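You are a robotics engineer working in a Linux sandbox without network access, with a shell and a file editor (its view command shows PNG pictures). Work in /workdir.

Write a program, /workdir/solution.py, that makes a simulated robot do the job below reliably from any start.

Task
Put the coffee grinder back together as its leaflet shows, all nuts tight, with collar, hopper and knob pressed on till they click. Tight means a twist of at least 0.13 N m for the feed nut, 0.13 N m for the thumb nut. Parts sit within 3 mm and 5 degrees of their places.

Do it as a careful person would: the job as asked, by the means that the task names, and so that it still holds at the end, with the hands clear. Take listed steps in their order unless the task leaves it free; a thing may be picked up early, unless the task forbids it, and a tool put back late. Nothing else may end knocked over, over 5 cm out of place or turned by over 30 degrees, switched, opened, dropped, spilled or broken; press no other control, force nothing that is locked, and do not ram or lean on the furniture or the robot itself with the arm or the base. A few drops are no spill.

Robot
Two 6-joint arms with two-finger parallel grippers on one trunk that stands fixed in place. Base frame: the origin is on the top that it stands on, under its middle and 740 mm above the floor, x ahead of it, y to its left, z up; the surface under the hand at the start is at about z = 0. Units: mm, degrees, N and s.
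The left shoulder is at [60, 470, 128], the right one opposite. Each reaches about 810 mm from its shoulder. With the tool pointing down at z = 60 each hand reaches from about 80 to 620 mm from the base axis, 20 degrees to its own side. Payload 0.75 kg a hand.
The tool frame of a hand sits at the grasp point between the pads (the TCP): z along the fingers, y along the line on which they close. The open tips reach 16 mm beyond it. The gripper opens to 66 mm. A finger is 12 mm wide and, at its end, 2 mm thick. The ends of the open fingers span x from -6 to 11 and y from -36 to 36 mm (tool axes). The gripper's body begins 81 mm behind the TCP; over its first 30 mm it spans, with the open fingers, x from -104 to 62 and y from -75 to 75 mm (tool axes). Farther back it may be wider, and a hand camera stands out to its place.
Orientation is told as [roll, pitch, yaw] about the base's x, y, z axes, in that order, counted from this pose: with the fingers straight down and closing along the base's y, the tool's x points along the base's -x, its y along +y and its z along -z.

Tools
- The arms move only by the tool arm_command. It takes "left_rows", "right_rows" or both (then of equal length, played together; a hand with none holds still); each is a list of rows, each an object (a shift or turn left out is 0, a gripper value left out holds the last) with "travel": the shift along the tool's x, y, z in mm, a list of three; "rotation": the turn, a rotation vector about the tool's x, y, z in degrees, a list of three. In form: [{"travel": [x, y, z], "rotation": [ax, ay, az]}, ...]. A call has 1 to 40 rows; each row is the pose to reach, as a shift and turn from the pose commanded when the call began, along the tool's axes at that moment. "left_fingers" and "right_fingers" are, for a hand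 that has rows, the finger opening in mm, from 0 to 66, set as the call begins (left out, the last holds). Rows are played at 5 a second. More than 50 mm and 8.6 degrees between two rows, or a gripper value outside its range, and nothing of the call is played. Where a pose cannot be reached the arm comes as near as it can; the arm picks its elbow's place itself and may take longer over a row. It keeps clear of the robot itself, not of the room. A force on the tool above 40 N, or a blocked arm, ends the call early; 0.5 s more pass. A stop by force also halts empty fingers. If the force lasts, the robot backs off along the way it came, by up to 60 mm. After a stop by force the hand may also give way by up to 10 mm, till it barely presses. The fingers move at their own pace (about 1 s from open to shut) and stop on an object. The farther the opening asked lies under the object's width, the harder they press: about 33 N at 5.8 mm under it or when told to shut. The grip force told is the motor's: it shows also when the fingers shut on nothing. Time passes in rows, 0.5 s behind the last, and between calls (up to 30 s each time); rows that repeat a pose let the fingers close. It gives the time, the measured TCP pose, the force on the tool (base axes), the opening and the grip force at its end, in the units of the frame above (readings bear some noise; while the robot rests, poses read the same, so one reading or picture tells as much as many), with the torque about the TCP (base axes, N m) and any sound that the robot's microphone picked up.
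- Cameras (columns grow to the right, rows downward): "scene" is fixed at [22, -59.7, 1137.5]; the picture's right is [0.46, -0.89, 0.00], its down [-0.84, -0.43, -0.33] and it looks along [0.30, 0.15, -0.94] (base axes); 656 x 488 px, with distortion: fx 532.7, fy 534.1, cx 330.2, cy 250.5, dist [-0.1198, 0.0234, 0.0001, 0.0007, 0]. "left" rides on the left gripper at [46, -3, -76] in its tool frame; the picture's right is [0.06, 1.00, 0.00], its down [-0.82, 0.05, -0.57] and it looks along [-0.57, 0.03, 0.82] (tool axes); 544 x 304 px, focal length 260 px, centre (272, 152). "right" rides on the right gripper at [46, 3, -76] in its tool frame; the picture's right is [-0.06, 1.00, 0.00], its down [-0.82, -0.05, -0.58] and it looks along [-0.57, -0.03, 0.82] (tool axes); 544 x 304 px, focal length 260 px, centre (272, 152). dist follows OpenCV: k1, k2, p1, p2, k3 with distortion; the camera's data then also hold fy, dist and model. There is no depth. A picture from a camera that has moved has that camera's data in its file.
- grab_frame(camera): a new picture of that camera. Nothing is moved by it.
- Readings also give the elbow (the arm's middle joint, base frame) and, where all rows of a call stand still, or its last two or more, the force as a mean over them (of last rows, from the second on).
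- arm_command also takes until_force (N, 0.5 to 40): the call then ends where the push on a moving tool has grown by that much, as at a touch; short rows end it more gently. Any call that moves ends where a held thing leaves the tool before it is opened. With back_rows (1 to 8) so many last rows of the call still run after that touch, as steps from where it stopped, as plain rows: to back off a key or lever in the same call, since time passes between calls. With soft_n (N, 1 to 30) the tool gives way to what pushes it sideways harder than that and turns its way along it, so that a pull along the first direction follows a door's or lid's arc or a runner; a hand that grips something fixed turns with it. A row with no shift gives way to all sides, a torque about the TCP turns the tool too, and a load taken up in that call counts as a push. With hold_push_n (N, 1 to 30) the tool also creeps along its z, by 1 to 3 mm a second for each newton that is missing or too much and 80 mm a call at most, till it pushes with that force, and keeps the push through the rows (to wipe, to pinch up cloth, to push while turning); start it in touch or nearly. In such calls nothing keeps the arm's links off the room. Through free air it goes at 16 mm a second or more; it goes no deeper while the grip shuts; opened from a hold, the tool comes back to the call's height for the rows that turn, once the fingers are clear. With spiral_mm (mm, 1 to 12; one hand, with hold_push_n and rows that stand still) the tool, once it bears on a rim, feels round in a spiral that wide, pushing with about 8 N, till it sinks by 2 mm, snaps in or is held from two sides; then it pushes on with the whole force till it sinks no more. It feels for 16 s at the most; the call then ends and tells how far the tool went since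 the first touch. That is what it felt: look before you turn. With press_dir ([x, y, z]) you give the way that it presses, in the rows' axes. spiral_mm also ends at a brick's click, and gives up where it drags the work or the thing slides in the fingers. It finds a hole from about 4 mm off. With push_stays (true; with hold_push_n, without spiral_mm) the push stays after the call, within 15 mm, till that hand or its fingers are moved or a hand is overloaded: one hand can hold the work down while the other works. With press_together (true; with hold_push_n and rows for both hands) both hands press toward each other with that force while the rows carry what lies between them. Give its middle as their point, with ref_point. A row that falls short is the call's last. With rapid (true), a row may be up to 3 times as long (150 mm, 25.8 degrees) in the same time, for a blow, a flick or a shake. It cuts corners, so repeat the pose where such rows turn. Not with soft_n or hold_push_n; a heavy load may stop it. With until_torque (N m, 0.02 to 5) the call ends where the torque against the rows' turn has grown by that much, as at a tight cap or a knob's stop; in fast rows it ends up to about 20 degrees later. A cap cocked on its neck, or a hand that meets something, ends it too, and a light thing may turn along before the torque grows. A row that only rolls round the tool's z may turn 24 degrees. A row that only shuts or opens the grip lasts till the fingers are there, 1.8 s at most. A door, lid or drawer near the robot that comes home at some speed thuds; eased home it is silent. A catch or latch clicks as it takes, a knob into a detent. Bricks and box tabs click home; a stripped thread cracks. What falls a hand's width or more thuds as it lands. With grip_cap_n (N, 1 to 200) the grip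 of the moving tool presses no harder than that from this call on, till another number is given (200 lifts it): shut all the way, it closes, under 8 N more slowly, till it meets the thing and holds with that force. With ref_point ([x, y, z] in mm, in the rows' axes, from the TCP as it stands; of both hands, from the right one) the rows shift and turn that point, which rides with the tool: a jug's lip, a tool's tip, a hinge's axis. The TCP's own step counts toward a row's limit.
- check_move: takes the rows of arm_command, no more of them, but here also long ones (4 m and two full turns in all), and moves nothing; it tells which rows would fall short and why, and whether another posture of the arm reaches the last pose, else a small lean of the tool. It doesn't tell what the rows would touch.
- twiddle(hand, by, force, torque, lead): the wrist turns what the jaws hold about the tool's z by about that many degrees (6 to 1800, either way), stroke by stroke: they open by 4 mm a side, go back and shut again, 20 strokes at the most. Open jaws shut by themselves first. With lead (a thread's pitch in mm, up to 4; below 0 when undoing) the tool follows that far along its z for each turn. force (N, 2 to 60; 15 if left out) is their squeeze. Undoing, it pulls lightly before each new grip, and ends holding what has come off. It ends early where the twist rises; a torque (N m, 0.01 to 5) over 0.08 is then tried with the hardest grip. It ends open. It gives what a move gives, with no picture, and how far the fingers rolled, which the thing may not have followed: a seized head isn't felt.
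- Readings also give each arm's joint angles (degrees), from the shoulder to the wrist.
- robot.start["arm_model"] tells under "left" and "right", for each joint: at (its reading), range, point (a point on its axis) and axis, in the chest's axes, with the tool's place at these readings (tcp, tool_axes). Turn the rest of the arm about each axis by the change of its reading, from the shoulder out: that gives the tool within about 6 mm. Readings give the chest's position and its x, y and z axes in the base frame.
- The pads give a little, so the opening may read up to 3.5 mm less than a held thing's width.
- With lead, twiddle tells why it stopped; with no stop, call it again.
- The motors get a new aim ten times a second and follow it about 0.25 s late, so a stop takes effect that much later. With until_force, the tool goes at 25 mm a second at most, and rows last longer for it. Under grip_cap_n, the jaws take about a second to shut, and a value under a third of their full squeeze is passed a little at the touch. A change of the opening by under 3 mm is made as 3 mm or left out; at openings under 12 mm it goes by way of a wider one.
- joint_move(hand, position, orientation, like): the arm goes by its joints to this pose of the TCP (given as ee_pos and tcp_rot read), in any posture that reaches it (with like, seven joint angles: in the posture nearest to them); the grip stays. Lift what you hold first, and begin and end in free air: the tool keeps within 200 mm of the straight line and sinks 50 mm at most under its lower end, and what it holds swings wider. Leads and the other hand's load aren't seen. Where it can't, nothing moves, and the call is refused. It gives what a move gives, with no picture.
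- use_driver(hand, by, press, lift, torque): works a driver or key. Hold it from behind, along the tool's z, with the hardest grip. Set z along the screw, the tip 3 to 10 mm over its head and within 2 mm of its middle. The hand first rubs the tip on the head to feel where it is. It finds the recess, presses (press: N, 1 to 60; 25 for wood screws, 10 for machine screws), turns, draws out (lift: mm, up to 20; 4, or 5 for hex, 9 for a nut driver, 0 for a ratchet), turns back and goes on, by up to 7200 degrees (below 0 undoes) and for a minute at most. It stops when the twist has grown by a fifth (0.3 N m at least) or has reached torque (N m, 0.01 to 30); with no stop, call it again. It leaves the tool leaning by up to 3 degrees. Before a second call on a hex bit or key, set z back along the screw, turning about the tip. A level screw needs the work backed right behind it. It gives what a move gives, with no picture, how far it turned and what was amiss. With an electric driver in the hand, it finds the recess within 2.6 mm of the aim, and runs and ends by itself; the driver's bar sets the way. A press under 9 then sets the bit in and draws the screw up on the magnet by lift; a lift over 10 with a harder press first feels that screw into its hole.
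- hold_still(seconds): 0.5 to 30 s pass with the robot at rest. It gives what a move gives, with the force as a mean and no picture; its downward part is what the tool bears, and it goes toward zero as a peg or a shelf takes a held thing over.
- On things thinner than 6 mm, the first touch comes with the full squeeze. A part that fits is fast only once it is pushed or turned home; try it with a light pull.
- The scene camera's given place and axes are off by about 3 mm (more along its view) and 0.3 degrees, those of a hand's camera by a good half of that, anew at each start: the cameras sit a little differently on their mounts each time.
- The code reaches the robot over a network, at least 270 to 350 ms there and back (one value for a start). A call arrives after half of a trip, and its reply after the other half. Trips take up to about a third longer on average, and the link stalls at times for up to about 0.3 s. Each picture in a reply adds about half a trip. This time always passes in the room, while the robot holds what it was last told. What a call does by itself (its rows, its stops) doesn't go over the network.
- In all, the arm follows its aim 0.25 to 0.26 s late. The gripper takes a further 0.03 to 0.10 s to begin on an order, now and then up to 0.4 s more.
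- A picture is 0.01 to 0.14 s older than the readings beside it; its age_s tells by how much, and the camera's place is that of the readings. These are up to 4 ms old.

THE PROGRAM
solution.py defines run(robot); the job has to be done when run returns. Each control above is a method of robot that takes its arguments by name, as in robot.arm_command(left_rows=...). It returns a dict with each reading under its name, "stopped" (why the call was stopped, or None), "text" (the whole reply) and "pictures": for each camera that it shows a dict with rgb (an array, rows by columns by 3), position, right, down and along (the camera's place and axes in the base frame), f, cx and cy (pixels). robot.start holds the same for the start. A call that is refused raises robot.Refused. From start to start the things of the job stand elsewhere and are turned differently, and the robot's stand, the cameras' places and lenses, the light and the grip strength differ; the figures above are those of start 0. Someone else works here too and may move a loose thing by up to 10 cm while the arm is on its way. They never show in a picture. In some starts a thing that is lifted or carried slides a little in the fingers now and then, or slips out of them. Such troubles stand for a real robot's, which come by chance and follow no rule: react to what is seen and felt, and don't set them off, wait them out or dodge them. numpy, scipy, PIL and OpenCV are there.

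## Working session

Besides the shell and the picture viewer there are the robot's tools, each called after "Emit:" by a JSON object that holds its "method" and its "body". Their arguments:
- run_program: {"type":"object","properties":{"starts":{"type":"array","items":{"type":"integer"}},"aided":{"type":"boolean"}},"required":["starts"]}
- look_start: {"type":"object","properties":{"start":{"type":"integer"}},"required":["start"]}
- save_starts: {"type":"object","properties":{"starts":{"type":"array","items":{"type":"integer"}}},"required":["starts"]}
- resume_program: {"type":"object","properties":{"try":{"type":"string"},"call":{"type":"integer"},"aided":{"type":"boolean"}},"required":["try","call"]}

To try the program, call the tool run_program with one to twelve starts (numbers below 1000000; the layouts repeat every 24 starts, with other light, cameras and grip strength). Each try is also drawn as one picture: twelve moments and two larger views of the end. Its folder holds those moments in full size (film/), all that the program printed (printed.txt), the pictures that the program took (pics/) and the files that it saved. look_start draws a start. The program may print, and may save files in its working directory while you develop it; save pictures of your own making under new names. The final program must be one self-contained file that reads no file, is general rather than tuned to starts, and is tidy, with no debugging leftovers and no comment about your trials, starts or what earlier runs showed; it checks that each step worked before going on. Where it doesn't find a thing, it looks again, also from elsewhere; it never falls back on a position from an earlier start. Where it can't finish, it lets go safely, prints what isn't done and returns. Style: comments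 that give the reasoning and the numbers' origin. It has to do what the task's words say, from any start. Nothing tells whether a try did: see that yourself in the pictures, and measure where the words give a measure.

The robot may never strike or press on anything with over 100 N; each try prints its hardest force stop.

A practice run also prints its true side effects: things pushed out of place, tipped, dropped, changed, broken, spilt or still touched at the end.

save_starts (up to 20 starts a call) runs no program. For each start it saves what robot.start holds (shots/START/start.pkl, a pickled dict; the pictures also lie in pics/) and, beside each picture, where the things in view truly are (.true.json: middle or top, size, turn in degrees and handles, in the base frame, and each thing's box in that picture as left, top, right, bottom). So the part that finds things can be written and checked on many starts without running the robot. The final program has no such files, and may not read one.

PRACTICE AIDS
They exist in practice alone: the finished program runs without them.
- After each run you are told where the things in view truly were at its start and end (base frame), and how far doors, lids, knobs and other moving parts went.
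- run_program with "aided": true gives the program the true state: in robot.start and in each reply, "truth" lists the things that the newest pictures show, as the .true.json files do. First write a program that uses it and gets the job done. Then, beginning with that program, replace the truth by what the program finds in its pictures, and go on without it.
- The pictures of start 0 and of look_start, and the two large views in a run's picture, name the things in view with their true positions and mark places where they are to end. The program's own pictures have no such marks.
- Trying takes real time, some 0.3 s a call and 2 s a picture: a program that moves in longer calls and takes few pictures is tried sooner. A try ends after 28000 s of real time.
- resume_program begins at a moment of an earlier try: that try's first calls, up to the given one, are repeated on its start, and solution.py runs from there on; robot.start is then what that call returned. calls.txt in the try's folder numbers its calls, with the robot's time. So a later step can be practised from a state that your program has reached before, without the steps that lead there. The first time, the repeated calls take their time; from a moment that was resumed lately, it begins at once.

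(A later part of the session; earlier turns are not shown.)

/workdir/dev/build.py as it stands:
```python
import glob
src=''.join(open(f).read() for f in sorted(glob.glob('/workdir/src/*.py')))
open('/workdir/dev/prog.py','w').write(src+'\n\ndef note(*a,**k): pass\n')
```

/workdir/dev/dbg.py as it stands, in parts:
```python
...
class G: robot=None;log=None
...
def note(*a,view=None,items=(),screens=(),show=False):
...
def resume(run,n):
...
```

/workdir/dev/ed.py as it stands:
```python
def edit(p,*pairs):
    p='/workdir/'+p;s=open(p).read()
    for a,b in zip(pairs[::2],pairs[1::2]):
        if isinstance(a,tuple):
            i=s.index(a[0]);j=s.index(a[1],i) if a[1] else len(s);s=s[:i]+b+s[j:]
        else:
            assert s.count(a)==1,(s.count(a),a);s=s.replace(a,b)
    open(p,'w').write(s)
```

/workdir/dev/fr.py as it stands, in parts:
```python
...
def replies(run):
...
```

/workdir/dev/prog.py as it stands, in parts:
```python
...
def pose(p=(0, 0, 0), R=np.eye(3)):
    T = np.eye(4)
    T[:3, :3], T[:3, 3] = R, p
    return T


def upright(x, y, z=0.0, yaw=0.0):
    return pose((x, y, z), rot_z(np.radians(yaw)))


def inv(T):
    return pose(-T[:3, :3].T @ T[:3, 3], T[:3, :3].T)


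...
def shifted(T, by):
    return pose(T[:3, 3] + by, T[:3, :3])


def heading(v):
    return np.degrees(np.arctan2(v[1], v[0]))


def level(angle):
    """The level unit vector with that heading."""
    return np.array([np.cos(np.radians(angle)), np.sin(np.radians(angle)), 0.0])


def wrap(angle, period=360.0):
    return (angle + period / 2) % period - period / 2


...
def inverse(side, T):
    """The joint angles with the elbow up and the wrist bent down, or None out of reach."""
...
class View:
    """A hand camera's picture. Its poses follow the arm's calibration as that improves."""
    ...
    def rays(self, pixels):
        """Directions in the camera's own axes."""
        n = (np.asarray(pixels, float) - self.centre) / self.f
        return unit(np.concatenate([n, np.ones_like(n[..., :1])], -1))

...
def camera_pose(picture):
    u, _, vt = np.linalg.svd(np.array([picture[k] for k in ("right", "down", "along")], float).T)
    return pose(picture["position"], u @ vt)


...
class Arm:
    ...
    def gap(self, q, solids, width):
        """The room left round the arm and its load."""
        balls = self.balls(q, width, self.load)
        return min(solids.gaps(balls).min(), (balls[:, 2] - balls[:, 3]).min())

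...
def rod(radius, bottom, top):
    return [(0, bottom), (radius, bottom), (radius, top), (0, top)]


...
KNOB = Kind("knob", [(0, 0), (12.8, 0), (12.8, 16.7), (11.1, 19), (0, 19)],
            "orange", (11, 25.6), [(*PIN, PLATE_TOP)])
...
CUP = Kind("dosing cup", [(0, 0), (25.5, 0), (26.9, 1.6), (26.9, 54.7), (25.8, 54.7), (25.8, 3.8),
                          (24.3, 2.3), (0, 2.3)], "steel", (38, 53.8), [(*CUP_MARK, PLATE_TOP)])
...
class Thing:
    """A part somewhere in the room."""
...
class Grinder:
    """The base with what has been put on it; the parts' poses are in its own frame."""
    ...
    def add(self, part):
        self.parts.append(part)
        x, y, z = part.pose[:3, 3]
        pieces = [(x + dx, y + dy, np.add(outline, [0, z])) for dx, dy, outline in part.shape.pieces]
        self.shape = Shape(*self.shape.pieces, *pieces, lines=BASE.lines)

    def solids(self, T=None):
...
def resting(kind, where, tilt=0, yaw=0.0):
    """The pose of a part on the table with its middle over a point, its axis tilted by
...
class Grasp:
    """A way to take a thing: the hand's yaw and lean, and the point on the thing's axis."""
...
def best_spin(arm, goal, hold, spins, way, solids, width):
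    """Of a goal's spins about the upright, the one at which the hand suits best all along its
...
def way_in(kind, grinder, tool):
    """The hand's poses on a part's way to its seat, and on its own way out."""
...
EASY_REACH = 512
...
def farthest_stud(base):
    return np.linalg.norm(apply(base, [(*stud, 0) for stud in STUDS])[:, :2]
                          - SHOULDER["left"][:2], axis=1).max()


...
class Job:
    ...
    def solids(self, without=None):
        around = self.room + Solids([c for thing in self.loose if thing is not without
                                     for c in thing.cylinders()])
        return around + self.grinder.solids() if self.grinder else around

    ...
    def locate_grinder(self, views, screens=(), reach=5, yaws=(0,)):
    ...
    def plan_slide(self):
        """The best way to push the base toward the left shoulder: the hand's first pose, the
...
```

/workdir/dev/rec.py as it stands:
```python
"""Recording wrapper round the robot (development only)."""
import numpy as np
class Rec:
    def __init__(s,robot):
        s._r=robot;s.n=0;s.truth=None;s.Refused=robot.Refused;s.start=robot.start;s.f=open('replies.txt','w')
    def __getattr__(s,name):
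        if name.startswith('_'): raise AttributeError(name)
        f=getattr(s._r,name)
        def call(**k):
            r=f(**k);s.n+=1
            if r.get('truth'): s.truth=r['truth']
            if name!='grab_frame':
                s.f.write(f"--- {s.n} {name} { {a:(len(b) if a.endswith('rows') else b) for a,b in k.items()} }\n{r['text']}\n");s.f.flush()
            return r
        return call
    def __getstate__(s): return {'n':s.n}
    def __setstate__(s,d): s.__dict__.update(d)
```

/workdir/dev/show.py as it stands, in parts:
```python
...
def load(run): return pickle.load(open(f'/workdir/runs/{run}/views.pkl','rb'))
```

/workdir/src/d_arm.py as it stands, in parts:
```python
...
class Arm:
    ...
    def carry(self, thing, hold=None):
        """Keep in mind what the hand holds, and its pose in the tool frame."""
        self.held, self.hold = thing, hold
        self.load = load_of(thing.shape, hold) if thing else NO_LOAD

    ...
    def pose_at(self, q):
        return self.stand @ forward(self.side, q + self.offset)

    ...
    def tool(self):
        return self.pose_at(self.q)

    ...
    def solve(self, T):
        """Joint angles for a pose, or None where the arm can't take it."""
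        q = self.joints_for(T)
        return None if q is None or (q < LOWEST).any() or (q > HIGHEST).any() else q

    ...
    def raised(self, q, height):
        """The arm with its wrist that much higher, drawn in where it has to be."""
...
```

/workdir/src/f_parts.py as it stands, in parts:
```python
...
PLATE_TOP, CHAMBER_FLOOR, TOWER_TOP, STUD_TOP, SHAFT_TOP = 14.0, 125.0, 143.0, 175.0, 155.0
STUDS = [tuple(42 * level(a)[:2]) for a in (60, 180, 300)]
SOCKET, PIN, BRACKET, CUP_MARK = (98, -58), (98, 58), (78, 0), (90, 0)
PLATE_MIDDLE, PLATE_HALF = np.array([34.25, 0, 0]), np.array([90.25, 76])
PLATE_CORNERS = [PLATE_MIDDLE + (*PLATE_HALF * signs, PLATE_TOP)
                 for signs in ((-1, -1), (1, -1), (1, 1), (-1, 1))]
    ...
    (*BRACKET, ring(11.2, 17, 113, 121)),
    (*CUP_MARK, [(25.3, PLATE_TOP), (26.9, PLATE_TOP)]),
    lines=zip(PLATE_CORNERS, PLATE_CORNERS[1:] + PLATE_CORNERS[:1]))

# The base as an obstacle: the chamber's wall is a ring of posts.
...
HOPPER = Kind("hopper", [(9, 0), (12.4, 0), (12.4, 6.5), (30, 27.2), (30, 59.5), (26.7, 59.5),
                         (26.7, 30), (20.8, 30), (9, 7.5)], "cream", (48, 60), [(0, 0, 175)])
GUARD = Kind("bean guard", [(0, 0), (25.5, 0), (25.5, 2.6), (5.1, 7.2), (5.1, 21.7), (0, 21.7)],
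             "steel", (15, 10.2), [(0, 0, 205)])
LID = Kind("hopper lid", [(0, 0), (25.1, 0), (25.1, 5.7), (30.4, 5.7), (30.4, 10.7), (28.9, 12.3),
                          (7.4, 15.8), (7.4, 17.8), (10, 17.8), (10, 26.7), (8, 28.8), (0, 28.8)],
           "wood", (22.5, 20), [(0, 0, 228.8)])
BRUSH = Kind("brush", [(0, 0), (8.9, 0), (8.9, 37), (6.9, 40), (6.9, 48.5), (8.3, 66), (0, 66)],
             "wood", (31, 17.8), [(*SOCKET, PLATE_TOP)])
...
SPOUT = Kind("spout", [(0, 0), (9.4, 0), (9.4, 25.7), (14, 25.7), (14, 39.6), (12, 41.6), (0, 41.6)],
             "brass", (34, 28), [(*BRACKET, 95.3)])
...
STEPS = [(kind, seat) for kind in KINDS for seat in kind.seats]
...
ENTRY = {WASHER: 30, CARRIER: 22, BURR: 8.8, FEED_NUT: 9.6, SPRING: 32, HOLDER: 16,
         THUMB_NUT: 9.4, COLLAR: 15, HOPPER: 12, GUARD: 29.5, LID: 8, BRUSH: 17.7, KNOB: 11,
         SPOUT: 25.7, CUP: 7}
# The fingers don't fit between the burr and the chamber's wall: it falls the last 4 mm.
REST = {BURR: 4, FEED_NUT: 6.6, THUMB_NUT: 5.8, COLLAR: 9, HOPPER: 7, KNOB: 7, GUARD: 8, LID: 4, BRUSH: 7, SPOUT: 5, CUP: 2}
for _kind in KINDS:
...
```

View /tmp/a.png

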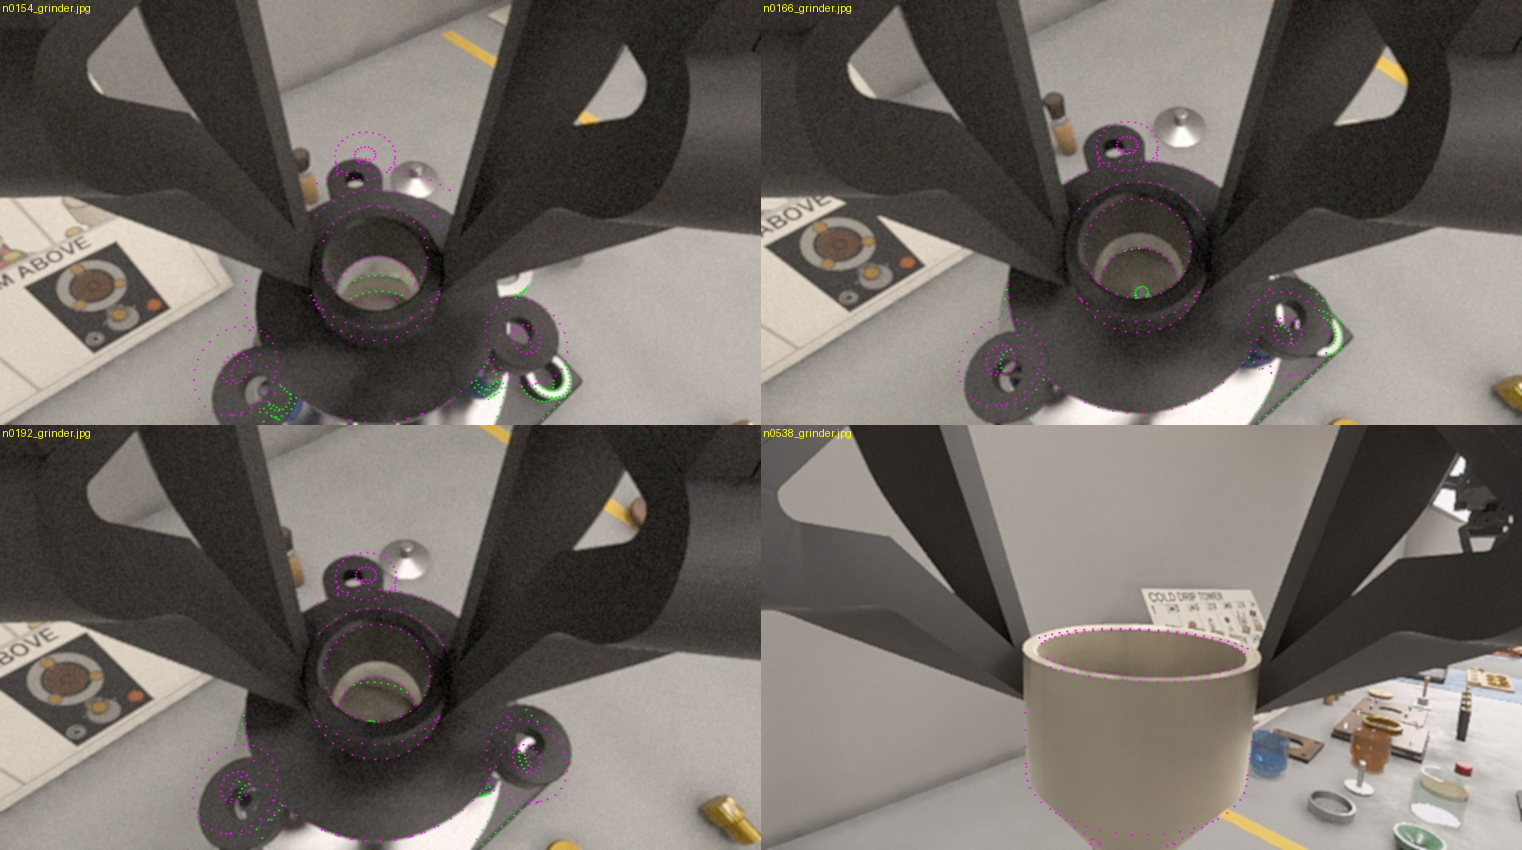

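```bash
cd /workdir && cat dev/t_plan.py; ls shots; ls dev; ls runs/*/ck*.pkl | awk -F/ '{print $2}' | uniq -c | tail -30; sed -n 1,60p src/b_camera.py
```

```text
from dbg import *
import glob
class R: n=0;truth=None
G.robot=R();G.log=open('/dev/null','w');G.loud=True;prog.note=note
job,_=resume('028_start0',392)
loose=job.loose
for s in map(int,sys.argv[1:]):
    d=json.load(open(glob.glob(f'/workdir/shots/{s}/pics/*scene*.true.json')[0]))
    d=d if isinstance(d,list) else d.get('things',d)
    o=[o for o in d if 'base' in o['name']][0]
    yaw=o['yaw']-90;t=np.array(o['centre'],float)-33*level(yaw)
    job.grinder=Grinder(upright(*t[:2],0,yaw));job.loose=[];t0=time.time();out=[s,int(farthest_stud(job.grinder.pose))]
    if farthest_stud(job.grinder.pose)>EASY_REACH:
        tool,shift,sw,bl=job.plan_slide();job.grinder.pose=shifted(job.grinder.pose,shift);out+=[shift[:2].round(),int(heading(tool[:3,2])),round(time.time()-t0,1)]
    for kind,seat in STEPS:
        th=Thing(kind,resting(kind,(330,400)));arm=job.left;solids=job.solids();goal=job.grinder.pose@seat
        opts=[g for g in grasps(arm,th,job.room) if not (kind in NUTS and g.lean)]
        good,g,sp=best_pair(opts,lambda hold,width:best_spin(arm,goal,hold,range(0,360,10 if kind.round else 120),functools.partial(way_in,kind,job.grinder),solids,min(66,width+4)))
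        out.append(f'{kind.name.split()[-1][:4]}:'+(f'{good-g.merit:.0f}/{g.lean}' if g else 'XXXX'))
        job.grinder.add(Thing(kind,seat))
    print(*out,round(time.time()-t0),flush=True)
0
1
10
11
12
13
14
15
16
17
18
19
2
3
4
5
6
7
8
9
__pycache__
build.py
calib.py
common.py
cons.py
cover.py
dbg.py
dims.py
dims2.py
dims3.py
dims4.py
ed.py
ex.py
finger.py
fit1.py
fit2.py
fit3.py
fit4.py
fit5.py
fit6.py
fit7.py
fr.py
geo.py
heard.py
kin.py
lg.sh
m.py
names.py
plot.py
prep.py
prog.py
rec.py
show.py
t_b.py
t_cal.py
t_det.py
t_det2.py
t_map.py
t_plan.py
t_room.py
t_up.py
t_w.py
      2 016_start0
      8 021_start0
      1 026_start0
     15 027_start0
      3 028_start0
     31 029_start0
     10 029_start1
     35 029_start2
     27 029_start3
     25 029_start5
     27 029_start6
     25 029_start7
     27 029_start9
     16 032_start0
     15 032_start12
     20 032_start18
     29 032_start5
     36 032_start7
     41 032_start8

# ------------------------------------------------------------------- cameras

# The corners of one finger in the tool frame, y counted from its pad, triangulated from
# hand pictures at several openings: the tip's two corners, points farther back on the
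# two long edges, and the bulge on the camera's side.
TIP_NEAR, TIP_FAR = np.array([8.75, 0.07, 17.1]), np.array([-1.35, -0.13, 16.0])
BACK_NEAR, BACK_FAR = np.array([15.1, 18.5, -18.9]), np.array([-23.6, 6.1, -43.9])
FINGER_HULLS = (
    np.array([TIP_NEAR, TIP_FAR, BACK_FAR, (24, 18, -41), (26, 6, -46), (-26, 20, -46)]),
    np.array([(24, 18, -41), (27.4, 24, -46), (26.4, 6, -46), (30, 23, -57), (28, 6, -60),
              (20, 26, -69), (20, 6, -69), BACK_FAR]))


def finger_points(points, width, side):
    """Points of one finger (side is -1 or 1) in the tool frame at an opening."""
    return (points + [0, width / 2, 0]) * [1, side, 1]


class View:
    """A hand camera's picture. Its poses follow the arm's calibration as that improves."""

    def __init__(self, arm, picture):
        self.arm = arm
        self.rgb = np.asarray(picture["rgb"])
        self.f = picture["f"]
        # Array indices count pixel middles, the told centre counts pixel corners.
        self.centre = np.array([picture["cx"], picture["cy"]]) - 0.5
        self.q, self.width = arm.q.copy(), arm.width
        # The arm may have crept a little since its last reading.
        self.creep = inv(forward(arm.side, self.q)) @ camera_pose(picture) @ inv(arm.told_mount)
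        self.update()
        self.free = self.finger_mask()

    def update(self):
        self.tool = self.arm.pose_at(self.q) @ self.creep
        self.camera = self.tool @ self.arm.mount
        self.eye = self.camera[:3, 3]

    def smooth(self):
        return cv2.GaussianBlur(self.rgb.astype(np.float32), (0, 0), 0.6)

    def hue(self):
        """Each pixel's redness and blueness, as logarithms over the table's."""
        logs = np.log(self.smooth / self.arm.white + 0.05).astype(np.float32)
        return logs[..., ::2] - logs[..., 1:2]

    def grain(self):
        """Each pixel's edge direction, with its angle doubled, as long as the edge is clear."""
        gx, gy = (cv2.Sobel(self.smooth, -1, *d, scale=1 / 8) for d in ((1, 0), (0, 1)))
        xx, yy, xy = (cv2.GaussianBlur((a * b).sum(2), (0, 0), 0.7)
                      for a, b in ((gx, gx), (gy, gy), (gx, gy)))
        floor = (3 + 0.025 * self.smooth.mean(2)) ** 2
        return np.dstack([xx - yy, 2 * xy]) * (self.free / (xx + yy + floor))[..., None]

    def project(self, points, camera=None):
        """Pixels and depths of points."""
```

```bash
cd /workdir && ls runs/032_start5/pics | sed -n '1,3p;60,66p'; head -c 600 runs/032_start5/pics/$(ls runs/032_start5/pics | grep json | sed -n 40p); echo; sed -n 1,8p runs/032_start5/calls.txt; sed -n 355,358p runs/032_start5/calls.txt; sed -n 60,208p src/b_camera.py; ls runs/032_start5/ck*
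```

```text
000_left.json
000_left.png
000_right.json
071_left.png
074_left.json
074_left.png
076_left.json
076_left.png
079_left.json
079_left.png
{"position": [147.0, 234.1, 128.3], "right": [0.9646, 0.2592, 0.0481], "down": [0.1926, -0.8172, 0.5433], "along": [0.1801, -0.5147, -0.8382], "f": 260.2, "cx": 272.0, "cy": 152.0, "age_s": 0.047}
1 4.0 s arm_command
2 10.6 s arm_command
3 10.9 s grab_frame
4 14.6 s arm_command
5 14.9 s grab_frame
6 18.6 s arm_command
7 18.9 s grab_frame
8 22.5 s arm_command
355 760.8 s grab_frame
356 762.6 s arm_command
357 764.5 s arm_command
358 766.3 s arm_command
        """Pixels and depths of points."""
        camera = self.camera if camera is None else camera
        c = (points - camera[:3, 3]) @ camera[:3, :3]
        return c[..., :2] / np.maximum(c[..., 2:], 1.0) * self.f + self.centre, c[..., 2]

    def rays(self, pixels):
        """Directions in the camera's own axes."""
        n = (np.asarray(pixels, float) - self.centre) / self.f
        return unit(np.concatenate([n, np.ones_like(n[..., :1])], -1))

    def finger_mask(self):
        """1 where no finger is in the way, with 3 px to spare."""
        mask = np.ones(self.rgb.shape[:2], np.uint8)
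        for side, hull in itertools.product((-1, 1), FINGER_HULLS):
            uv, _ = self.project(finger_points(hull, self.width, side), self.arm.mount)
            cv2.fillConvexPoly(mask, cv2.convexHull(np.round(uv).astype(np.int32)), 0)
        return cv2.erode(mask, np.ones((7, 7), np.uint8))

    def sees(self, uv, border=2):
        """Which pixels lie in the picture and clear of the fingers."""
        rows, cols = self.free.shape
        u, v = np.round(np.clip(uv, -1, cols)).astype(int).T
        inside = (u >= border) & (u < cols - border) & (v >= border) & (v < rows - border)
        return inside & (self.free[np.clip(v, 0, rows - 1), np.clip(u, 0, cols - 1)] > 0)


def camera_pose(picture):
    u, _, vt = np.linalg.svd(np.array([picture[k] for k in ("right", "down", "along")], float).T)
    return pose(picture["position"], u @ vt)


def sample(image, uv):
    """Bilinear values at an array of pixels (rows of points)."""
    uv = np.asarray(uv, np.float32)
    return cv2.remap(image, uv[..., 0], uv[..., 1], cv2.INTER_LINEAR,
                     borderMode=cv2.BORDER_REPLICATE)


# --------------------------------------------------------------- calibration
# The fingertips truly lie up to 6 degrees from where they are read. The error is steady,
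# so it can be found from what the pictures share. An arm's errors, each with the spread
# that is to be expected: six joint offsets (degrees); the camera's shift from where the
# fingers put it (mm) and its turn; the shift and the tilt of the arm's own stand.
ERROR_SPREAD = np.array([1.0] * 3 + [3.0] * 3 + [0.4] * 3 + [0.2] * 3 + [2.0] * 3 + [0.4] * 2)


def seat_camera(arm, views):
    """Find where the camera sits on its gripper from the fingers' outline.

    The fingers are alike in every picture and the background is not, so the mean
    picture shows their edges alone.
    """
    grey = cv2.GaussianBlur(np.mean([v.rgb.mean(2) for v in views], 0).astype(np.float32),
                            (0, 0), 0.7)
    view = views[0]
    edges = ((TIP_NEAR, BACK_NEAR, np.linspace(0.08, 0.8, 14)),
             (TIP_NEAR, TIP_FAR, np.linspace(0.2, 0.8, 5)),
             (TIP_FAR, BACK_FAR, np.linspace(0.05, 0.85, 16)))
    points = np.vstack([finger_points(a + np.outer(t, b - a), view.width, side)
                        for side in (-1, 1) for a, b, t in edges])
    along = np.vstack([np.tile((b - a) * [1, side, 1], (len(t), 1))
                       for side in (-1, 1) for a, b, t in edges])

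    def pixels(shift, nudge=0.0):
        return view.project(points + nudge * along, shifted(arm.told_mount, shift))[0]

    shift = np.zeros(3)
    for reach in (20, 10, 5, 3):
        uv = pixels(shift)
        normal = unit((pixels(shift, 0.01) - uv)[:, ::-1] * [-1, 1])
        steps = np.arange(-reach, reach + 0.01, 0.25)
        slope = np.abs(np.gradient(sample(grey, uv[:, None] + normal[:, None] * steps[:, None]),
                                   axis=1))
        found = uv + normal * steps[slope.argmax(1), None]
        shift = least_squares(lambda s: ((pixels(s) - found) * normal).sum(1), shift,
                              loss="cauchy", f_scale=reach / 8).x
    arm.camera_seat = shifted(arm.told_mount, shift)
    arm.set_errors(arm.errors)
    for view in views:
        view.free = view.finger_mask()


def set_all_errors(arms, views, errors):
    for arm, own in zip(arms, errors.reshape(len(arms), -1)):
        arm.set_errors(own.copy())
    for view in views:
        view.update()


def matched_rays(views):
    """For features found in two pictures: the pictures' numbers and the two rays."""
    sift = cv2.SIFT_create(500, contrastThreshold=0.015)
    found = []
    for view in views:
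        keys, codes = sift.detectAndCompute(cv2.cvtColor(view.rgb, cv2.COLOR_RGB2GRAY),
                                            cv2.erode(view.free, np.ones((9, 9), np.uint8)))
        if len(keys) < 2:
            found.append(None)
            continue
        # SIFT's doubled picture puts its points a quarter pixel too far.
        found.append((view.rays(np.array([k.pt for k in keys]) - 0.25), unit(np.sqrt(codes))))
    first, second, rays_a, rays_b = [], [], [], []
    for i, j in itertools.combinations([k for k, f in enumerate(found) if f], 2):
        gap = np.sqrt(np.maximum(2 - 2 * found[i][1] @ found[j][1].T, 0))
        best, two = gap.argmin(1), np.partition(gap, 1, axis=1)
        # Lowe's ratio test, both ways; 40 a pair keep the busy leaflets from ruling.
        good = np.flatnonzero((two[:, 0] < 0.8 * two[:, 1])
                              & (gap.argmin(0)[best] == np.arange(len(best))))
        good = good[np.argsort(two[good, 0] / two[good, 1])[:40]]
        first += [i] * len(good)
        second += [j] * len(good)
        rays_a += list(found[i][0][good])
        rays_b += list(found[j][0][best[good]])
    return np.array(first), np.array(second), np.array(rays_a), np.array(rays_b)


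def calibrate(arms, views):
    """Set the arms' errors so that the rays of matched features meet.

    Returns the points where they meet.
    """
    first, second, rays_a, rays_b = matched_rays(views)
    spread = np.tile(ERROR_SPREAD, len(arms))

    def meet(x):
        set_all_errors(arms, views, x)
        cameras = np.array([view.camera for view in views])
        a = np.einsum("nij,nj->ni", cameras[first, :3, :3], rays_a)
        b = np.einsum("nij,nj->ni", cameras[second, :3, :3], rays_b)
        baseline = cameras[second, :3, 3] - cameras[first, :3, 3]
        # Each ray's angle to the plane through the baseline and the other ray, in pixels.
        across_a, across_b = np.cross(baseline, a), np.cross(baseline, b)
        miss = (across_a * b).sum(1) / np.sqrt((across_a ** 2 + across_b ** 2).sum(1) + 1)
        normal = np.cross(a, b)
        depth = (across_b * normal).sum(1) / ((normal ** 2).sum(1) + 1e-9)
        return miss * views[0].f, cameras[first, :3, 3] + a * depth[:, None], depth

    x = np.zeros(len(spread))
    # The tolerance narrows from what 6 degrees make to the features' own scatter.
    for tolerance in (20, 12, 8, 5, 3, 2, 1.4, 1, 0.7, 0.5, 0.5, 0.5):
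        miss, points, depth = meet(x)
        weight = (depth > 60) * (points[:, 2] > -30 - 5 * tolerance) / (
            1 + (miss / tolerance) ** 2) ** 2 / tolerance ** 2
        J = np.array([(meet(x + 1e-3 * e)[0] - miss) / 1e-3 for e in np.eye(len(x))]).T
        x -= np.linalg.solve(J.T @ (J * weight[:, None]) + np.diag(spread ** -2),
                             J.T @ (weight * miss) + x / spread ** 2)
    miss, points, depth = meet(x)
    good = (np.abs(miss) < 1) & (depth > 60)
    return points[good]
runs/032_start5/ck0064.pkl
runs/032_start5/ck0074.pkl
runs/032_start5/ck0086.pkl
runs/032_start5/ck0091.pkl
runs/032_start5/ck0098.pkl
runs/032_start5/ck0111.pkl
runs/032_start5/ck0116.pkl
runs/032_start5/ck0123.pkl
runs/032_start5/ck0136.pkl
runs/032_start5/ck0141.pkl
runs/032_start5/ck0151.pkl
runs/032_start5/ck0158.pkl
runs/032_start5/ck0163.pkl
runs/032_start5/ck0170.pkl
runs/032_start5/ck0181.pkl
runs/032_start5/ck0192.pkl
runs/032_start5/ck0200.pkl
runs/032_start5/ck0213.pkl
runs/032_start5/ck0260.pkl
runs/032_start5/ck0270.pkl
runs/032_start5/ck0275.pkl
runs/032_start5/ck0304.pkl
runs/032_start5/ck0314.pkl
runs/032_start5/ck0319.pkl
runs/032_start5/ck0329.pkl
runs/032_start5/ck0337.pkl
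runs/032_start5/ck0342.pkl
runs/032_start5/ck0353.pkl
runs/032_start5/ck0397.pkl
```

```bash
cd /workdir && cat >> dev/dbg.py <<'EOF'
def offline(loud=True):
    class R: n=0;truth=None
    G.robot=R();G.log=open('/dev/null','w');G.loud=loud;prog.note=lambda *a,**k:note(*a) ;prog.mark=lambda *a,**k:None
def ck(run,n):
    import glob
    m=max(k for k in (int(f[-8:-4]) for f in glob.glob(f'/workdir/runs/{run}/ck*.pkl')) if k<=n)
    return resume(run,m)
def grabs(run):
    return [int(l.split()[0]) for l in open(f'/workdir/runs/{run}/calls.txt') if 'grab_frame' in l]
def load_view(run,n,job):
    """The picture grabbed in call n."""
    import glob
    d=f'/workdir/runs/{run}';k=grabs(run).index(n)+1
    f=glob.glob(f'{d}/pics/{k:03d}_*.png')[0];side=f.split('_')[-1][:-4]
    p=json.load(open(f[:-3]+'json'));p['rgb']=np.array(Image.open(f).convert('RGB'))
    arm=getattr(job,side);w=66
    for l in open(d+'/replies.txt'):
        if l.startswith('--- ') and int(l.split()[1])>n: break
        if l.startswith(side+'_gripper_width'): w=float(l.split()[1])
    arm.q=inverse(side,camera_pose(p)@inv(arm.told_mount));arm.width=w
    return View(arm,p)
EOF
cat > dev/t_pins.py <<'EOF'
from dbg import *
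offline()
for run,n,pts in (('032_start5',355,[(260,850-486),(337,835-486),(214,920-486)]),('032_start8',827,[(1374-870,912-486)])):
    job,_=ck(run,n);v=load_view(run,n,job)
    job.locate_grinder([v],[(KNOB.shape,v.tool@job.left.hold)])
    for x,y in pts:
        uv=np.array([544-x/1.6,304-y/1.6])-.5
        C=inv(job.grinder.pose)@v.camera;r=C[:3,:3]@v.rays(uv)
        for z in (18,21,24):
            p=C[:3,3]+r*(z-C[2,3])/r[2];print(run,z,p,np.hypot(p[0]-90,p[1]).round(1),heading(p-[90,0,0]).round(0))
EOF
cd dev && python t_pins.py
```

```text
Traceback (most recent call last):
  File "/workdir/dev/t_pins.py", line 4, in <module>
    job,_=ck(run,n);v=load_view(run,n,job)
                      ~~~~~~~~~^^^^^^^^^^^
  File "/workdir/dev/dbg.py", line 76, in load_view
    f=glob.glob(f'{d}/pics/{k:03d}_*.png')[0];side=f.split('_')[-1][:-4]
      ~~~~~~~~~~~~~~~~~~~~~~~~~~~~~~~~~~~~^^^
IndexError: list index out of range
```

```bash
cd /workdir && ls runs/032_start5/pics | grep png | tr '\n' ' '; grep grab runs/032_start5/calls.txt | awk '{print $1}' | tr '\n' ' '
```

```text
000_left.png 000_right.png 000_scene.png 004_right.png 006_right.png 009_right.png 011_right.png 014_right.png 016_right.png 019_right.png 021_right.png 024_right.png 026_right.png 029_right.png 031_right.png 034_right.png 036_right.png 039_right.png 044_left.png 046_left.png 049_left.png 051_left.png 054_left.png 056_left.png 059_left.png 061_left.png 064_left.png 066_left.png 069_left.png 071_left.png 074_left.png 076_left.png 079_left.png 081_left.png 084_left.png 093_left.png 095_left.png 113_left.png 115_left.png 121_left.png 123_left.png 141_left.png 144_left.png 149_left.png 151_left.png 169_left.png 171_left.png 180_left.png 182_left.png 193_left.png 196_left.png 201_left.png 203_left.png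 225_left.png 227_left.png 233_left.png 236_left.png 256_left.png 264_left.png 276_right.png 281_right.png 283_right.png 293_left.png 298_left.png 301_left.png 314_left.png 318_right.png 324_right.png 327_right.png 337_left.png 346_left.png 348_left.png 361_left.png 364_left.png 372_left.png 375_left.png 386_left.png 389_left.png 397_left.png 400_left.png 412_left.png 426_left.png 434_left.png 3 5 7 9 11 13 15 17 19 21 23 25 27 29 31 34 36 38 40 42 44 46 48 50 52 54 56 58 60 62 64 66 74 76 91 93 98 100 116 118 123 125 141 143 151 153 163 165 170 172 192 194 200 202 221 228 239 244 246 255 260 262 275 278 284 287 296 304 306 319 321 329 332 342 345 353 355 367 380 388 
```

```bash
cd /workdir/dev && python - <<'EOF'
from ed import edit
edit('dev/dbg.py',"k=grabs(run).index(n)+1\n    f=glob.glob(f'{d}/pics/{k:03d}_*.png')[0];","k=grabs(run).index(n)\n    fs=sorted((f for f in glob.glob(f'{d}/pics/*.png') if '/000_' not in f),key=lambda f:int(f.split('/')[-1].split('_')[0]));assert len(fs)==len(grabs(run)),(len(fs),len(grabs(run)));f=fs[k];")
EOF
python t_pins.py
```

```text
353 grinder 0.79 0.84 [-0.9 -0.3 0.3] -0.32 [0.3 0.1 0.3 0.2]
032_start5 18 [61.3 12.1 18. ] 31.1 157.0
032_start5 21 [61.9 13.6 21. ] 31.2 154.0
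032_start5 24 [62.6 15.1 24. ] 31.3 151.0
032_start5 18 [78.7 29.3 18. ] 31.4 111.0
032_start5 21 [78.9 30.4 21. ] 32.3 110.0
032_start5 24 [79.2 31.5 24. ] 33.3 109.0
032_start5 18 [ 61.1 -14.3  18. ] 32.3 -154.0
032_start5 21 [ 61.7 -12.2  21. ] 30.8 -157.0
032_start5 24 [ 62.4 -10.   24. ] 29.4 -160.0
825 grinder 0.76 0.74 [0.3 -0.5 0.1] 0.11 [0.2 0.4 0.3 0.2]
032_start8 18 [79.6 28.8 18. ] 30.6 110.0
032_start8 21 [79.5 29.2 21. ] 31.1 110.0
032_start8 24 [79.3 29.6 24. ] 31.5 110.0
```

```bash
cd /workdir/dev && cat > t_cup.py <<'EOF'
from dbg import *
offline()
for run,n in (('032_start7',551),('032_start8',878)):
    job,e=ck(run,n);arm=job.left;tool=e['tool'];S=job.solids()
    print(job.grinder.pose[:3,3],heading(job.grinder.pose[:,0]))
    T=way_in(CUP,job.grinder,tool)[0];q=arm.solve(T)
    print(np.degrees(arm.q),np.degrees(q),T[:3,3],T[:3,2],arm.gap(arm.q,S,arm.width),arm.gap(q,S,arm.width))
    for up in (0,10,20,40,90,150,220):
        r=arm.raised(q,up);print(up,arm.pose_at(r)[:3,3],arm.gap(r,S,arm.width))
EOF
python t_cup.py
```

```text
[321.8 100.9   0.8] -0.6731064029197832
[-73.7  49.5  53.3   0.5  33.7   5.2] [-29.5  51.7  48.1 -37.6  95.2 108.8] [461.5 104.   75.6] [-0.5 -0.5 -0.7] 15.438218513620782 11.911847813025467
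0 [461.5 104.   75.6] 11.91184781302556
10 [461.2 104.1  85.7] 21.97787923986524
20 [461.  104.3  95.7] 15.519100872076159
40 [443.6 113.4 115.7] 0.48391769281766983
90 [442.3 114.4 165.9] -3.9896443781572515
150 [423.7 124.9 225.8] 37.041829484168844
220 [387.4 144.9 295.6] 53.69429292787922
[314.8 134.4   1.1] 12.819831620383209
[-70.5  40.8  63.4 -30.8  97.4 127.7] [-24.8  42.3  61.6 -33.   94.6 122.4] [450.1 167.2  76.8] [-0.5 -0.4 -0.8] 27.38705646365316 9.8530851921116
0 [450.1 167.2  76.8] 9.8530851921116
10 [450.2 167.1  86.8] 19.850473517390505
20 [450.3 167.   96.8] 18.183912788244776
40 [450.5 166.7 116.8] 13.80180346881749
90 [451.  165.9 166.9] 14.570653705731154
150 [433.3 173.7 227.1] 50.179809582390575
220 [379.2 199.  297.2] 55.495519200321674
```

```bash
cd /workdir/dev && python - <<'EOF'
from ed import edit
edit('src/f_parts.py',
"SOCKET, PIN, BRACKET, CUP_MARK = (98, -58), (98, 58), (78, 0), (90, 0)\n",
"SOCKET, PIN, BRACKET, CUP_MARK = (98, -58), (98, 58), (78, 0), (90, 0)\nCUP_STOPS = [tuple(CUP_MARK + 31 * level(a)[:2]) for a in (110, 156, 204, 250)]\n",
"    (*CUP_MARK, [(25.3, PLATE_TOP), (26.9, PLATE_TOP)]),\n",
"    (*CUP_MARK, [(25.3, PLATE_TOP), (26.9, PLATE_TOP)]),\n    *[(*stop, rod(2.6, PLATE_TOP, 20.5)) for stop in CUP_STOPS],\n",
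"[(0, 0, 175)])","[(0, 0, 173.5)])","[(0, 0, 205)])","[(0, 0, 203.5)])","[(0, 0, 228.8)])","[(0, 0, 227.5)])",
"HOPPER: 12, GUARD: 29.5, LID: 8,","HOPPER: 7.5, GUARD: 29.5, LID: 5.7,",
"COLLAR: 9, HOPPER: 7, KNOB: 7, GUARD: 8, LID: 4, BRUSH: 7, SPOUT: 5, CUP: 2}","COLLAR: 1.5, HOPPER: 1.5, KNOB: 1.5}")
EOF
python build.py; cat > t_plan2.py <<'EOF'
from dbg import *
import glob
offline()
job,_=resume('032_start7',551)
for s in map(int,sys.argv[1:]):
    d=json.load(open(glob.glob(f'/workdir/shots/{s}/pics/*scene*.true.json')[0]))
    d=d if isinstance(d,list) else d.get('things',d)
    o=[o for o in d if 'base' in o['name']][0]
    yaw=o['yaw']-90;t=np.array(o['centre'],float)-33*level(yaw)
    job.grinder=Grinder(upright(*t[:2],0,yaw));job.loose=[];t0=time.time();out=[s,t[:2].round(),int(wrap(yaw)),int(farthest_stud(job.grinder.pose))]
    for a in job.arms: a.carry(None)
    if farthest_stud(job.grinder.pose)>EASY_REACH:
        tool,shift,sw,bl=job.plan_slide();job.grinder.pose=shifted(job.grinder.pose,shift);out+=[shift[:2].round()]
    for kind,seat in STEPS:
      if kind in (HOPPER,GUARD,LID,BRUSH,KNOB,SPOUT,CUP):
        o=kind.name.split()[-1][:4]+':'
        for arm in job.arms if seat[0,3]>50 else job.arms[:1]:
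            solids=job.solids();goal=job.grinder.pose@seat;res=[]
            for lean in (0,12,-12,24,-24,36,-36,45,54):
                g=Grasp(Thing(kind,resting(kind,(330,400))),0,lean,kind.grip_height,kind.grip_width)
                m,sp=best_spin(arm,goal,g.hold,range(0,360,10),functools.partial(way_in,kind,job.grinder),solids,min(66,g.width+4))
                res.append((m-.1*abs(lean),m,lean))
            r=max(res);o+=(f'{r[1]:.0f}/{r[2]}' if r[1]>-99 else 'X')+'|'
        out.append(o[:-1].ljust(16 if seat[0,3]>50 else 9))
      job.grinder.add(Thing(kind,seat))
    print(*out,flush=True)
EOF
export OMP_NUM_THREADS=1; (python t_plan2.py 0 1 2 3 4 5 6 7 8 9 > /tmp/p1 &  python t_plan2.py 10 11 12 13 14 15 16 17 18 19 > /tmp/p2; wait); cat /tmp/p1 /tmp/p2
```

```text
0 [282.  66.] 1 502 hopp:10/0 guar:5/0  lid:9/0   brus:4/-12|8/12  knob:6/-12|X     spou:3/-12|X     cup:9/36|-2/-36 
1 [395.  25.] -180 583 [-45.  78.] hopp:10/0 guar:5/0  lid:10/12 brus:8/12|6/-36  knob:6/-12|6/-12 spou:3/-12|2/24  cup:9/36|9/36   
2 [431. 104.] 177 553 [-13.  74.] hopp:10/0 guar:5/0  lid:9/0   brus:8/12|X      knob:6/-12|6/24  spou:3/-12|1/54  cup:9/-36|9/45  
3 [370.   2.] 175 588 [-61.  73.] hopp:10/0 guar:5/0  lid:10/12 brus:9/12|6/-36  knob:6/-12|6/-12 spou:3/-12|3/-12 cup:7/36|8/36   
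4 [388.  18.] -172 582 [-45.  78.] hopp:10/0 guar:5/0  lid:10/12 brus:9/12|7/36   knob:6/-12|5/-12 spou:3/-12|2/-12 cup:9/36|9/36   
5 [330. 147.] -72 454 hopp:10/0 guar:5/0  lid:10/0  brus:8/-12|8/12  knob:4/-24|4/36  spou:3/-12|3/24  cup:-0/-24|9/36 
6 [414.  22.] 176 600 [-39. 108.] hopp:10/0 guar:5/0  lid:9/0   brus:8/12|4/54   knob:6/-12|6/-12 spou:3/-12|2/36  cup:9/-36|9/36  
7 [328. 100.] -5 498 hopp:10/0 guar:5/0  lid:9/0   brus:X|8/24      knob:6/-12|X     spou:3/-12|X     cup:9/36|X      
8 [318. 136.] 13 464 hopp:10/0 guar:5/0  lid:10/0  brus:8/-12|7/36  knob:6/-12|X     spou:4/-12|X     cup:9/36|X      
9 [339.   3.] 7 585 [-45.  78.] hopp:10/0 guar:5/0  lid:9/0   brus:5/-12|7/-12 knob:6/-12|X     spou:4/-12|X     cup:9/36|X      
10 [403.  81.] 178 548 [-21.  56.] hopp:10/0 guar:5/0  lid:9/0   brus:8/12|4/54   knob:6/-12|6/-12 spou:3/-12|2/36  cup:9/-36|9/36  
11 [389.  30.] -180 575 [-40.  69.] hopp:10/0 guar:5/0  lid:10/12 brus:8/12|6/-36  knob:6/-12|6/-12 spou:3/-12|2/24  cup:9/36|9/36   
12 [405. 202.] 179 470 hopp:10/0 guar:5/0  lid:10/0  brus:8/12|X      knob:6/-12|4/24  spou:3/-12|-1/54 cup:9/-36|8/45  
13 [382.  56.] 174 554 [-30.  52.] hopp:10/0 guar:5/0  lid:10/12 brus:8/12|5/54   knob:6/-12|6/-12 spou:3/-12|1/-24 cup:9/-36|9/36  
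14 [422.  86.] -177 555 [-14.  79.] hopp:10/0 guar:5/0  lid:9/0   brus:8/12|2/54   knob:6/-12|6/24  spou:3/-12|2/45  cup:9/-36|10/36 
15 [381.  75.] -178 535 [-15.  42.] hopp:10/0 guar:5/0  lid:10/12 brus:8/12|6/45   knob:6/-12|6/-12 spou:3/-12|2/-24 cup:9/-36|9/36  
16 [368.  87.] 171 523 [-10.  28.] hopp:10/0 guar:5/0  lid:9/0   brus:8/12|3/54   knob:6/-12|6/-12 spou:3/-12|2/36  cup:9/-36|9/36  
17 [392.  31.] -179 576 [-42.  74.] hopp:10/0 guar:5/0  lid:10/12 brus:8/12|6/-36  knob:6/-12|6/-12 spou:3/-12|2/24  cup:9/36|9/36   
18 [378. 160.] -92 485 hopp:10/0 guar:5/0  lid:10/0  brus:8/-12|8/12  knob:-2/54|5/-24 spou:3/-12|3/36  cup:3/24|9/36   
19 [389.  80.] -180 538 [-17.  47.] hopp:10/0 guar:5/0  lid:9/0   brus:8/12|5/54   knob:6/-12|6/-12 spou:3/-12|2/36  cup:9/-36|9/36  
```

```bash
cd /workdir && cat > dev/stats.py <<'EOF'
import sys,glob,re,collections,numpy as np
what=sys.argv[1];D=collections.defaultdict(list)
for pat in sys.argv[2:]:
  for d in sorted(glob.glob(f'/workdir/runs/{pat}*')):
    kind=''
    for l in open(d+'/log.txt'):
        m=re.match(r'\d+ fetch ([a-z ]+?) (left |right )?-?\d',l)
        if m: kind=m.group(1)
        m=re.match(rf'(\d+) {what} ([a-z ]*?) ?(-?[\d.]+) (-?[\d.]+)?',l)
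        if m: D[m.group(2) or kind].append((float(m.group(3)),float(m.group(4) or 0),d.split('/')[-1].replace('_start','s')+':'+m.group(1)))
for k,v in D.items():
    a=np.array([x[:2] for x in v]);v.sort()
    print(k.ljust(18),len(v),'med',np.median(a,0).round(2),'max',a[:,0].max(),'low',*[f'{x[0]}/{x[1]}@{x[2]}' for x in v[:4]])
EOF
for w in hold inspect grinder locate; do echo == $w; python dev/stats.py $w 029 032; done
```

```text
== hold
thrust washer      20 med [0.58 0.74] max 0.73 low 0.49/0.69@029s1:202 0.55/0.71@029s0:75 0.56/0.6@029s5:76 0.56/0.73@029s1:204
burr carrier       16 med [0.6  0.66] max 0.66 low 0.5/0.73@029s9:185 0.52/0.63@029s1:224 0.55/0.61@029s0:100 0.56/0.66@029s9:183
lower burr         26 med [0.51 0.75] max 0.59 low 0.29/0.64@029s1:248 0.31/0.65@029s3:287 0.34/0.63@029s9:203 0.36/0.71@029s0:122
feed nut           14 med [0.37 0.53] max 0.5 low 0.31/0.39@029s6:285 0.32/0.51@029s3:313 0.33/0.51@029s0:150 0.33/0.53@029s9:232
die spring         80 med [0.41 0.62] max 0.56 low 0.31/0.46@032s18:130 0.31/0.57@032s18:101 0.33/0.59@032s5:125 0.33/0.63@029s5:277
upper burr holder  37 med [0.59 0.63] max 0.71 low 0.16/0.24@032s18:154 0.19/0.34@032s18:181 0.19/0.37@032s18:166 0.2/0.35@032s18:175
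thumb nut          52 med [0.5  0.76] max 0.63 low 0.35/0.53@029s0:445 0.35/0.58@029s3:469 0.37/0.67@029s6:107 0.38/0.53@029s2:661
knob               20 med [0.56 0.68] max 0.65 low 0.46/0.54@032s7:454 0.46/0.59@032s7:481 0.46/0.64@032s7:474 0.47/0.65@032s7:488
brush              14 med [0.37 0.58] max 0.48 low 0.32/0.52@029s6:88 0.32/0.58@032s8:800 0.32/0.64@029s1:163 0.35/0.54@029s6:90
spout              7 med [0.6  0.75] max 0.68 low 0.54/0.69@029s2:77 0.57/0.73@032s8:853 0.58/0.83@032s8:855 0.6/0.72@029s2:75
hopper             19 med [0.64 0.61] max 0.82 low 0.15/0.2@032s18:358 0.17/0.17@032s5:228 0.44/0.48@032s18:333 0.52/0.46@032s18:335
grind collar       16 med [0.57 0.73] max 0.68 low 0.44/0.67@032s0:266 0.45/0.66@032s0:271 0.47/0.55@032s12:189 0.49/0.62@032s12:184
bean guard         11 med [0.58 0.68] max 0.7 low 0.49/0.52@032s8:751 0.49/0.6@032s8:665 0.55/0.6@032s5:244 0.57/0.67@032s8:660
hopper lid         8 med [0.63 0.75] max 0.72 low 0.58/0.77@032s7:353 0.61/0.72@032s5:306 0.62/0.78@032s5:284 0.62/0.81@032s7:351
dosing cup         4 med [0.79 0.78] max 0.81 low 0.76/0.71@032s8:878 0.79/0.7@032s8:882 0.79/0.88@032s7:551 0.81/0.85@032s7:555
== inspect
thrust washer      8 med [0.53 0.8 ] max 0.57 low 0.49/0.76@029s6:233 0.49/0.79@029s1:215 0.51/0.74@029s2:264 0.52/0.83@029s3:253
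burr carrier       8 med [0.48 0.74] max 0.52 low 0.43/0.67@029s6:256 0.43/0.73@029s9:195 0.44/0.59@029s1:241 0.47/0.68@029s2:287
lower burr         7 med [0.72 0.83] max 0.75 low 0.69/0.78@029s6:276 0.69/0.86@029s2:304 0.72/0.83@029s0:138 0.72/0.86@029s7:136
feed nut           7 med [0.38 0.63] max 0.39 low 0.33/0.55@029s5:218 0.34/0.68@029s7:208 0.35/0.66@029s3:371 0.38/0.62@029s0:211
die spring         38 med [0.46 0.68] max 0.6 low 0.4/0.59@029s0:256 0.41/0.7@029s5:292 0.42/0.52@032s12:87 0.42/0.58@032s18:144
upper burr holder  13 med [0.58 0.67] max 0.67 low 0.39/0.34@032s8:500 0.46/0.58@032s18:294 0.55/0.67@032s12:155 0.57/0.65@029s2:466
thumb nut          4 med [0.54 0.67] max 0.59 low 0.5/0.64@029s0:397 0.51/0.51@029s2:730 0.56/0.7@029s2:634 0.59/0.75@029s0:508
grind collar       4 med [0.64 0.86] max 0.68 low 0.45/0.64@032s8:529 0.63/0.84@032s18:322 0.65/0.88@032s5:192 0.68/0.91@032s7:269
bean guard         3 med [0.23 0.35] max 0.71 low 0.12/0.29@032s5:275 0.23/0.35@032s8:765 0.71/0.67@032s7:340
hopper lid         3 med [0.03 0.23] max 0.8 low 0.0/0.12@032s8:791 0.03/0.23@032s5:319 0.8/0.86@032s7:363
brush              3 med [0.51 0.47] max 0.55 low 0.12/0.3@032s7:410 0.51/0.61@032s5:342 0.55/0.47@032s8:816
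hopper             2 med [0.42 0.48] max 0.7 low 0.15/0.19@032s8:650 0.7/0.78@032s7:315
knob               2 med [0.38 0.48] max 0.7 low 0.06/0.14@032s7:512 0.7/0.81@032s8:844
spout              2 med [0.7  0.86] max 0.73 low 0.68/0.83@032s8:869 0.73/0.89@032s7:539
== grinder
thrust washer      16 med [0.67 0.7 ] max 0.71 low 0.57/0.58@029s2:264 0.59/0.58@029s1:215 0.59/0.61@029s6:233 0.6/0.68@029s0:77
burr carrier       16 med [0.68 0.76] max 0.76 low 0.62/0.73@029s6:256 0.64/0.78@029s0:100 0.65/0.66@029s2:287 0.65/0.72@029s2:276
lower burr         25 med [0.62 0.68] max 0.73 low 0.51/0.59@029s1:317 0.52/0.58@029s1:352 0.54/0.58@029s1:361 0.55/0.64@029s1:329
feed nut           14 med [0.7  0.73] max 0.74 low 0.67/0.7@029s6:349 0.68/0.72@029s9:232 0.68/0.73@029s0:211 0.68/0.73@029s5:148
die spring         76 med [0.66 0.73] max 0.75 low 0.53/0.62@032s12:75 0.53/0.64@032s12:87 0.57/0.63@029s2:420 0.58/0.62@029s2:386
upper burr holder  31 med [0.58 0.67] max 0.69 low 0.19/0.36@032s18:192 0.33/0.37@032s18:175 0.37/0.3@032s18:181 0.43/0.61@032s5:163
thumb nut          8 med [0.61 0.68] max 0.72 low 0.52/0.6@029s2:730 0.55/0.49@029s2:661 0.59/0.67@029s2:569 0.6/0.75@029s0:397
                   6 med [0.55 0.7 ] max 0.64 low 0.07/0.16@029s2:133 0.44/0.68@029s2:236 0.53/0.73@029s9:145 0.56/0.69@029s6:141
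grind collar       10 med [0.57 0.64] max 0.65 low 0.51/0.52@032s8:529 0.52/0.55@032s8:510 0.55/0.66@032s5:172 0.56/0.58@032s18:304
hopper             7 med [0.62 0.58] max 0.63 low 0.0/0.0@032s8:538 0.32/0.49@032s5:202 0.57/0.58@032s8:631 0.62/0.54@032s8:650
bean guard         7 med [0.51 0.54] max 0.67 low 0.16/0.32@032s8:662 0.44/0.43@032s8:765 0.51/0.49@032s8:753 0.51/0.54@032s5:262
hopper lid         6 med [0.58 0.67] max 0.63 low 0.44/0.55@032s8:777 0.46/0.45@032s5:306 0.57/0.73@032s7:363 0.59/0.66@032s8:791
brush              6 med [0.78 0.78] max 0.8 low 0.27/0.4@032s7:410 0.76/0.82@032s5:332 0.78/0.87@032s7:393 0.79/0.73@032s8:816
knob               15 med [0.65 0.56] max 0.82 low 0.42/0.53@032s7:421 0.48/0.49@032s7:454 0.48/0.77@032s7:512 0.51/0.49@032s7:444
spout              5 med [0.65 0.67] max 0.74 low 0.57/0.67@032s7:539 0.59/0.56@032s8:855 0.65/0.7@032s7:521 0.68/0.64@032s8:869
== locate
thrust washer      11 med [0.66 0.82] max 0.76 low 0.02/0.08@029s6:143 0.65/0.81@029s2:238 0.65/0.83@029s9:147 0.66/0.76@029s5:67
burr carrier       8 med [0.64 0.79] max 0.7 low 0.61/0.74@029s6:235 0.63/0.79@029s1:217 0.64/0.8@029s0:91 0.64/0.82@029s9:176
lower burr         8 med [0.43 0.72] max 0.49 low 0.35/0.68@029s2:289 0.39/0.64@029s9:197 0.42/0.83@029s7:118 0.43/0.68@029s6:258
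feed nut           7 med [0.51 0.65] max 0.56 low 0.41/0.54@029s6:278 0.43/0.56@029s0:140 0.46/0.65@029s7:138 0.51/0.68@029s3:302
die spring         41 med [0.56 0.71] max 0.69 low 0.01/0.03@032s8:66 0.47/0.52@032s18:94 0.48/0.71@029s6:376 0.5/0.65@032s18:121
upper burr holder  18 med [0.57 0.68] max 0.67 low 0.02/0.05@032s0:142 0.49/0.54@032s18:146 0.51/0.59@032s18:275 0.52/0.65@032s0:216
thumb nut          29 med [0.5  0.73] max 0.59 low 0.01/0.06@029s9:400 0.44/0.73@029s2:733 0.45/0.71@029s3:464 0.46/0.66@029s6:444
grind collar       7 med [0.63 0.8 ] max 0.68 low 0.0/0.05@029s1:66 0.62/0.78@032s18:296 0.63/0.8@032s8:502 0.63/0.87@032s5:165
knob               5 med [0.65 0.8 ] max 0.71 low 0.62/0.7@029s2:207 0.64/0.81@032s5:345 0.65/0.67@029s1:139 0.66/0.8@032s8:819
brush              8 med [0.48 0.52] max 0.53 low 0.36/0.5@032s5:321 0.45/0.68@032s7:383 0.46/0.52@029s1:155 0.47/0.52@029s6:82
spout              3 med [0.74 0.86] max 0.81 low 0.61/0.7@029s2:66 0.74/0.86@032s8:846 0.81/0.91@032s7:514
hopper             7 med [0.72 0.72] max 0.78 low 0.61/0.64@032s18:324 0.65/0.75@032s7:272 0.71/0.72@032s8:623 0.72/0.79@029s9:68
bean guard         5 med [0.65 0.71] max 0.79 low 0.59/0.68@032s8:746 0.62/0.68@032s5:239 0.65/0.71@032s8:652 0.66/0.79@032s5:255
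hopper lid         4 med [0.66 0.76] max 0.8 low 0.59/0.78@032s5:278 0.65/0.75@032s5:296 0.68/0.66@032s8:767 0.8/0.82@032s7:342
dosing cup         2 med [0.82 0.73] max 0.85 low 0.78/0.61@032s8:872 0.85/0.85@032s7:541
```

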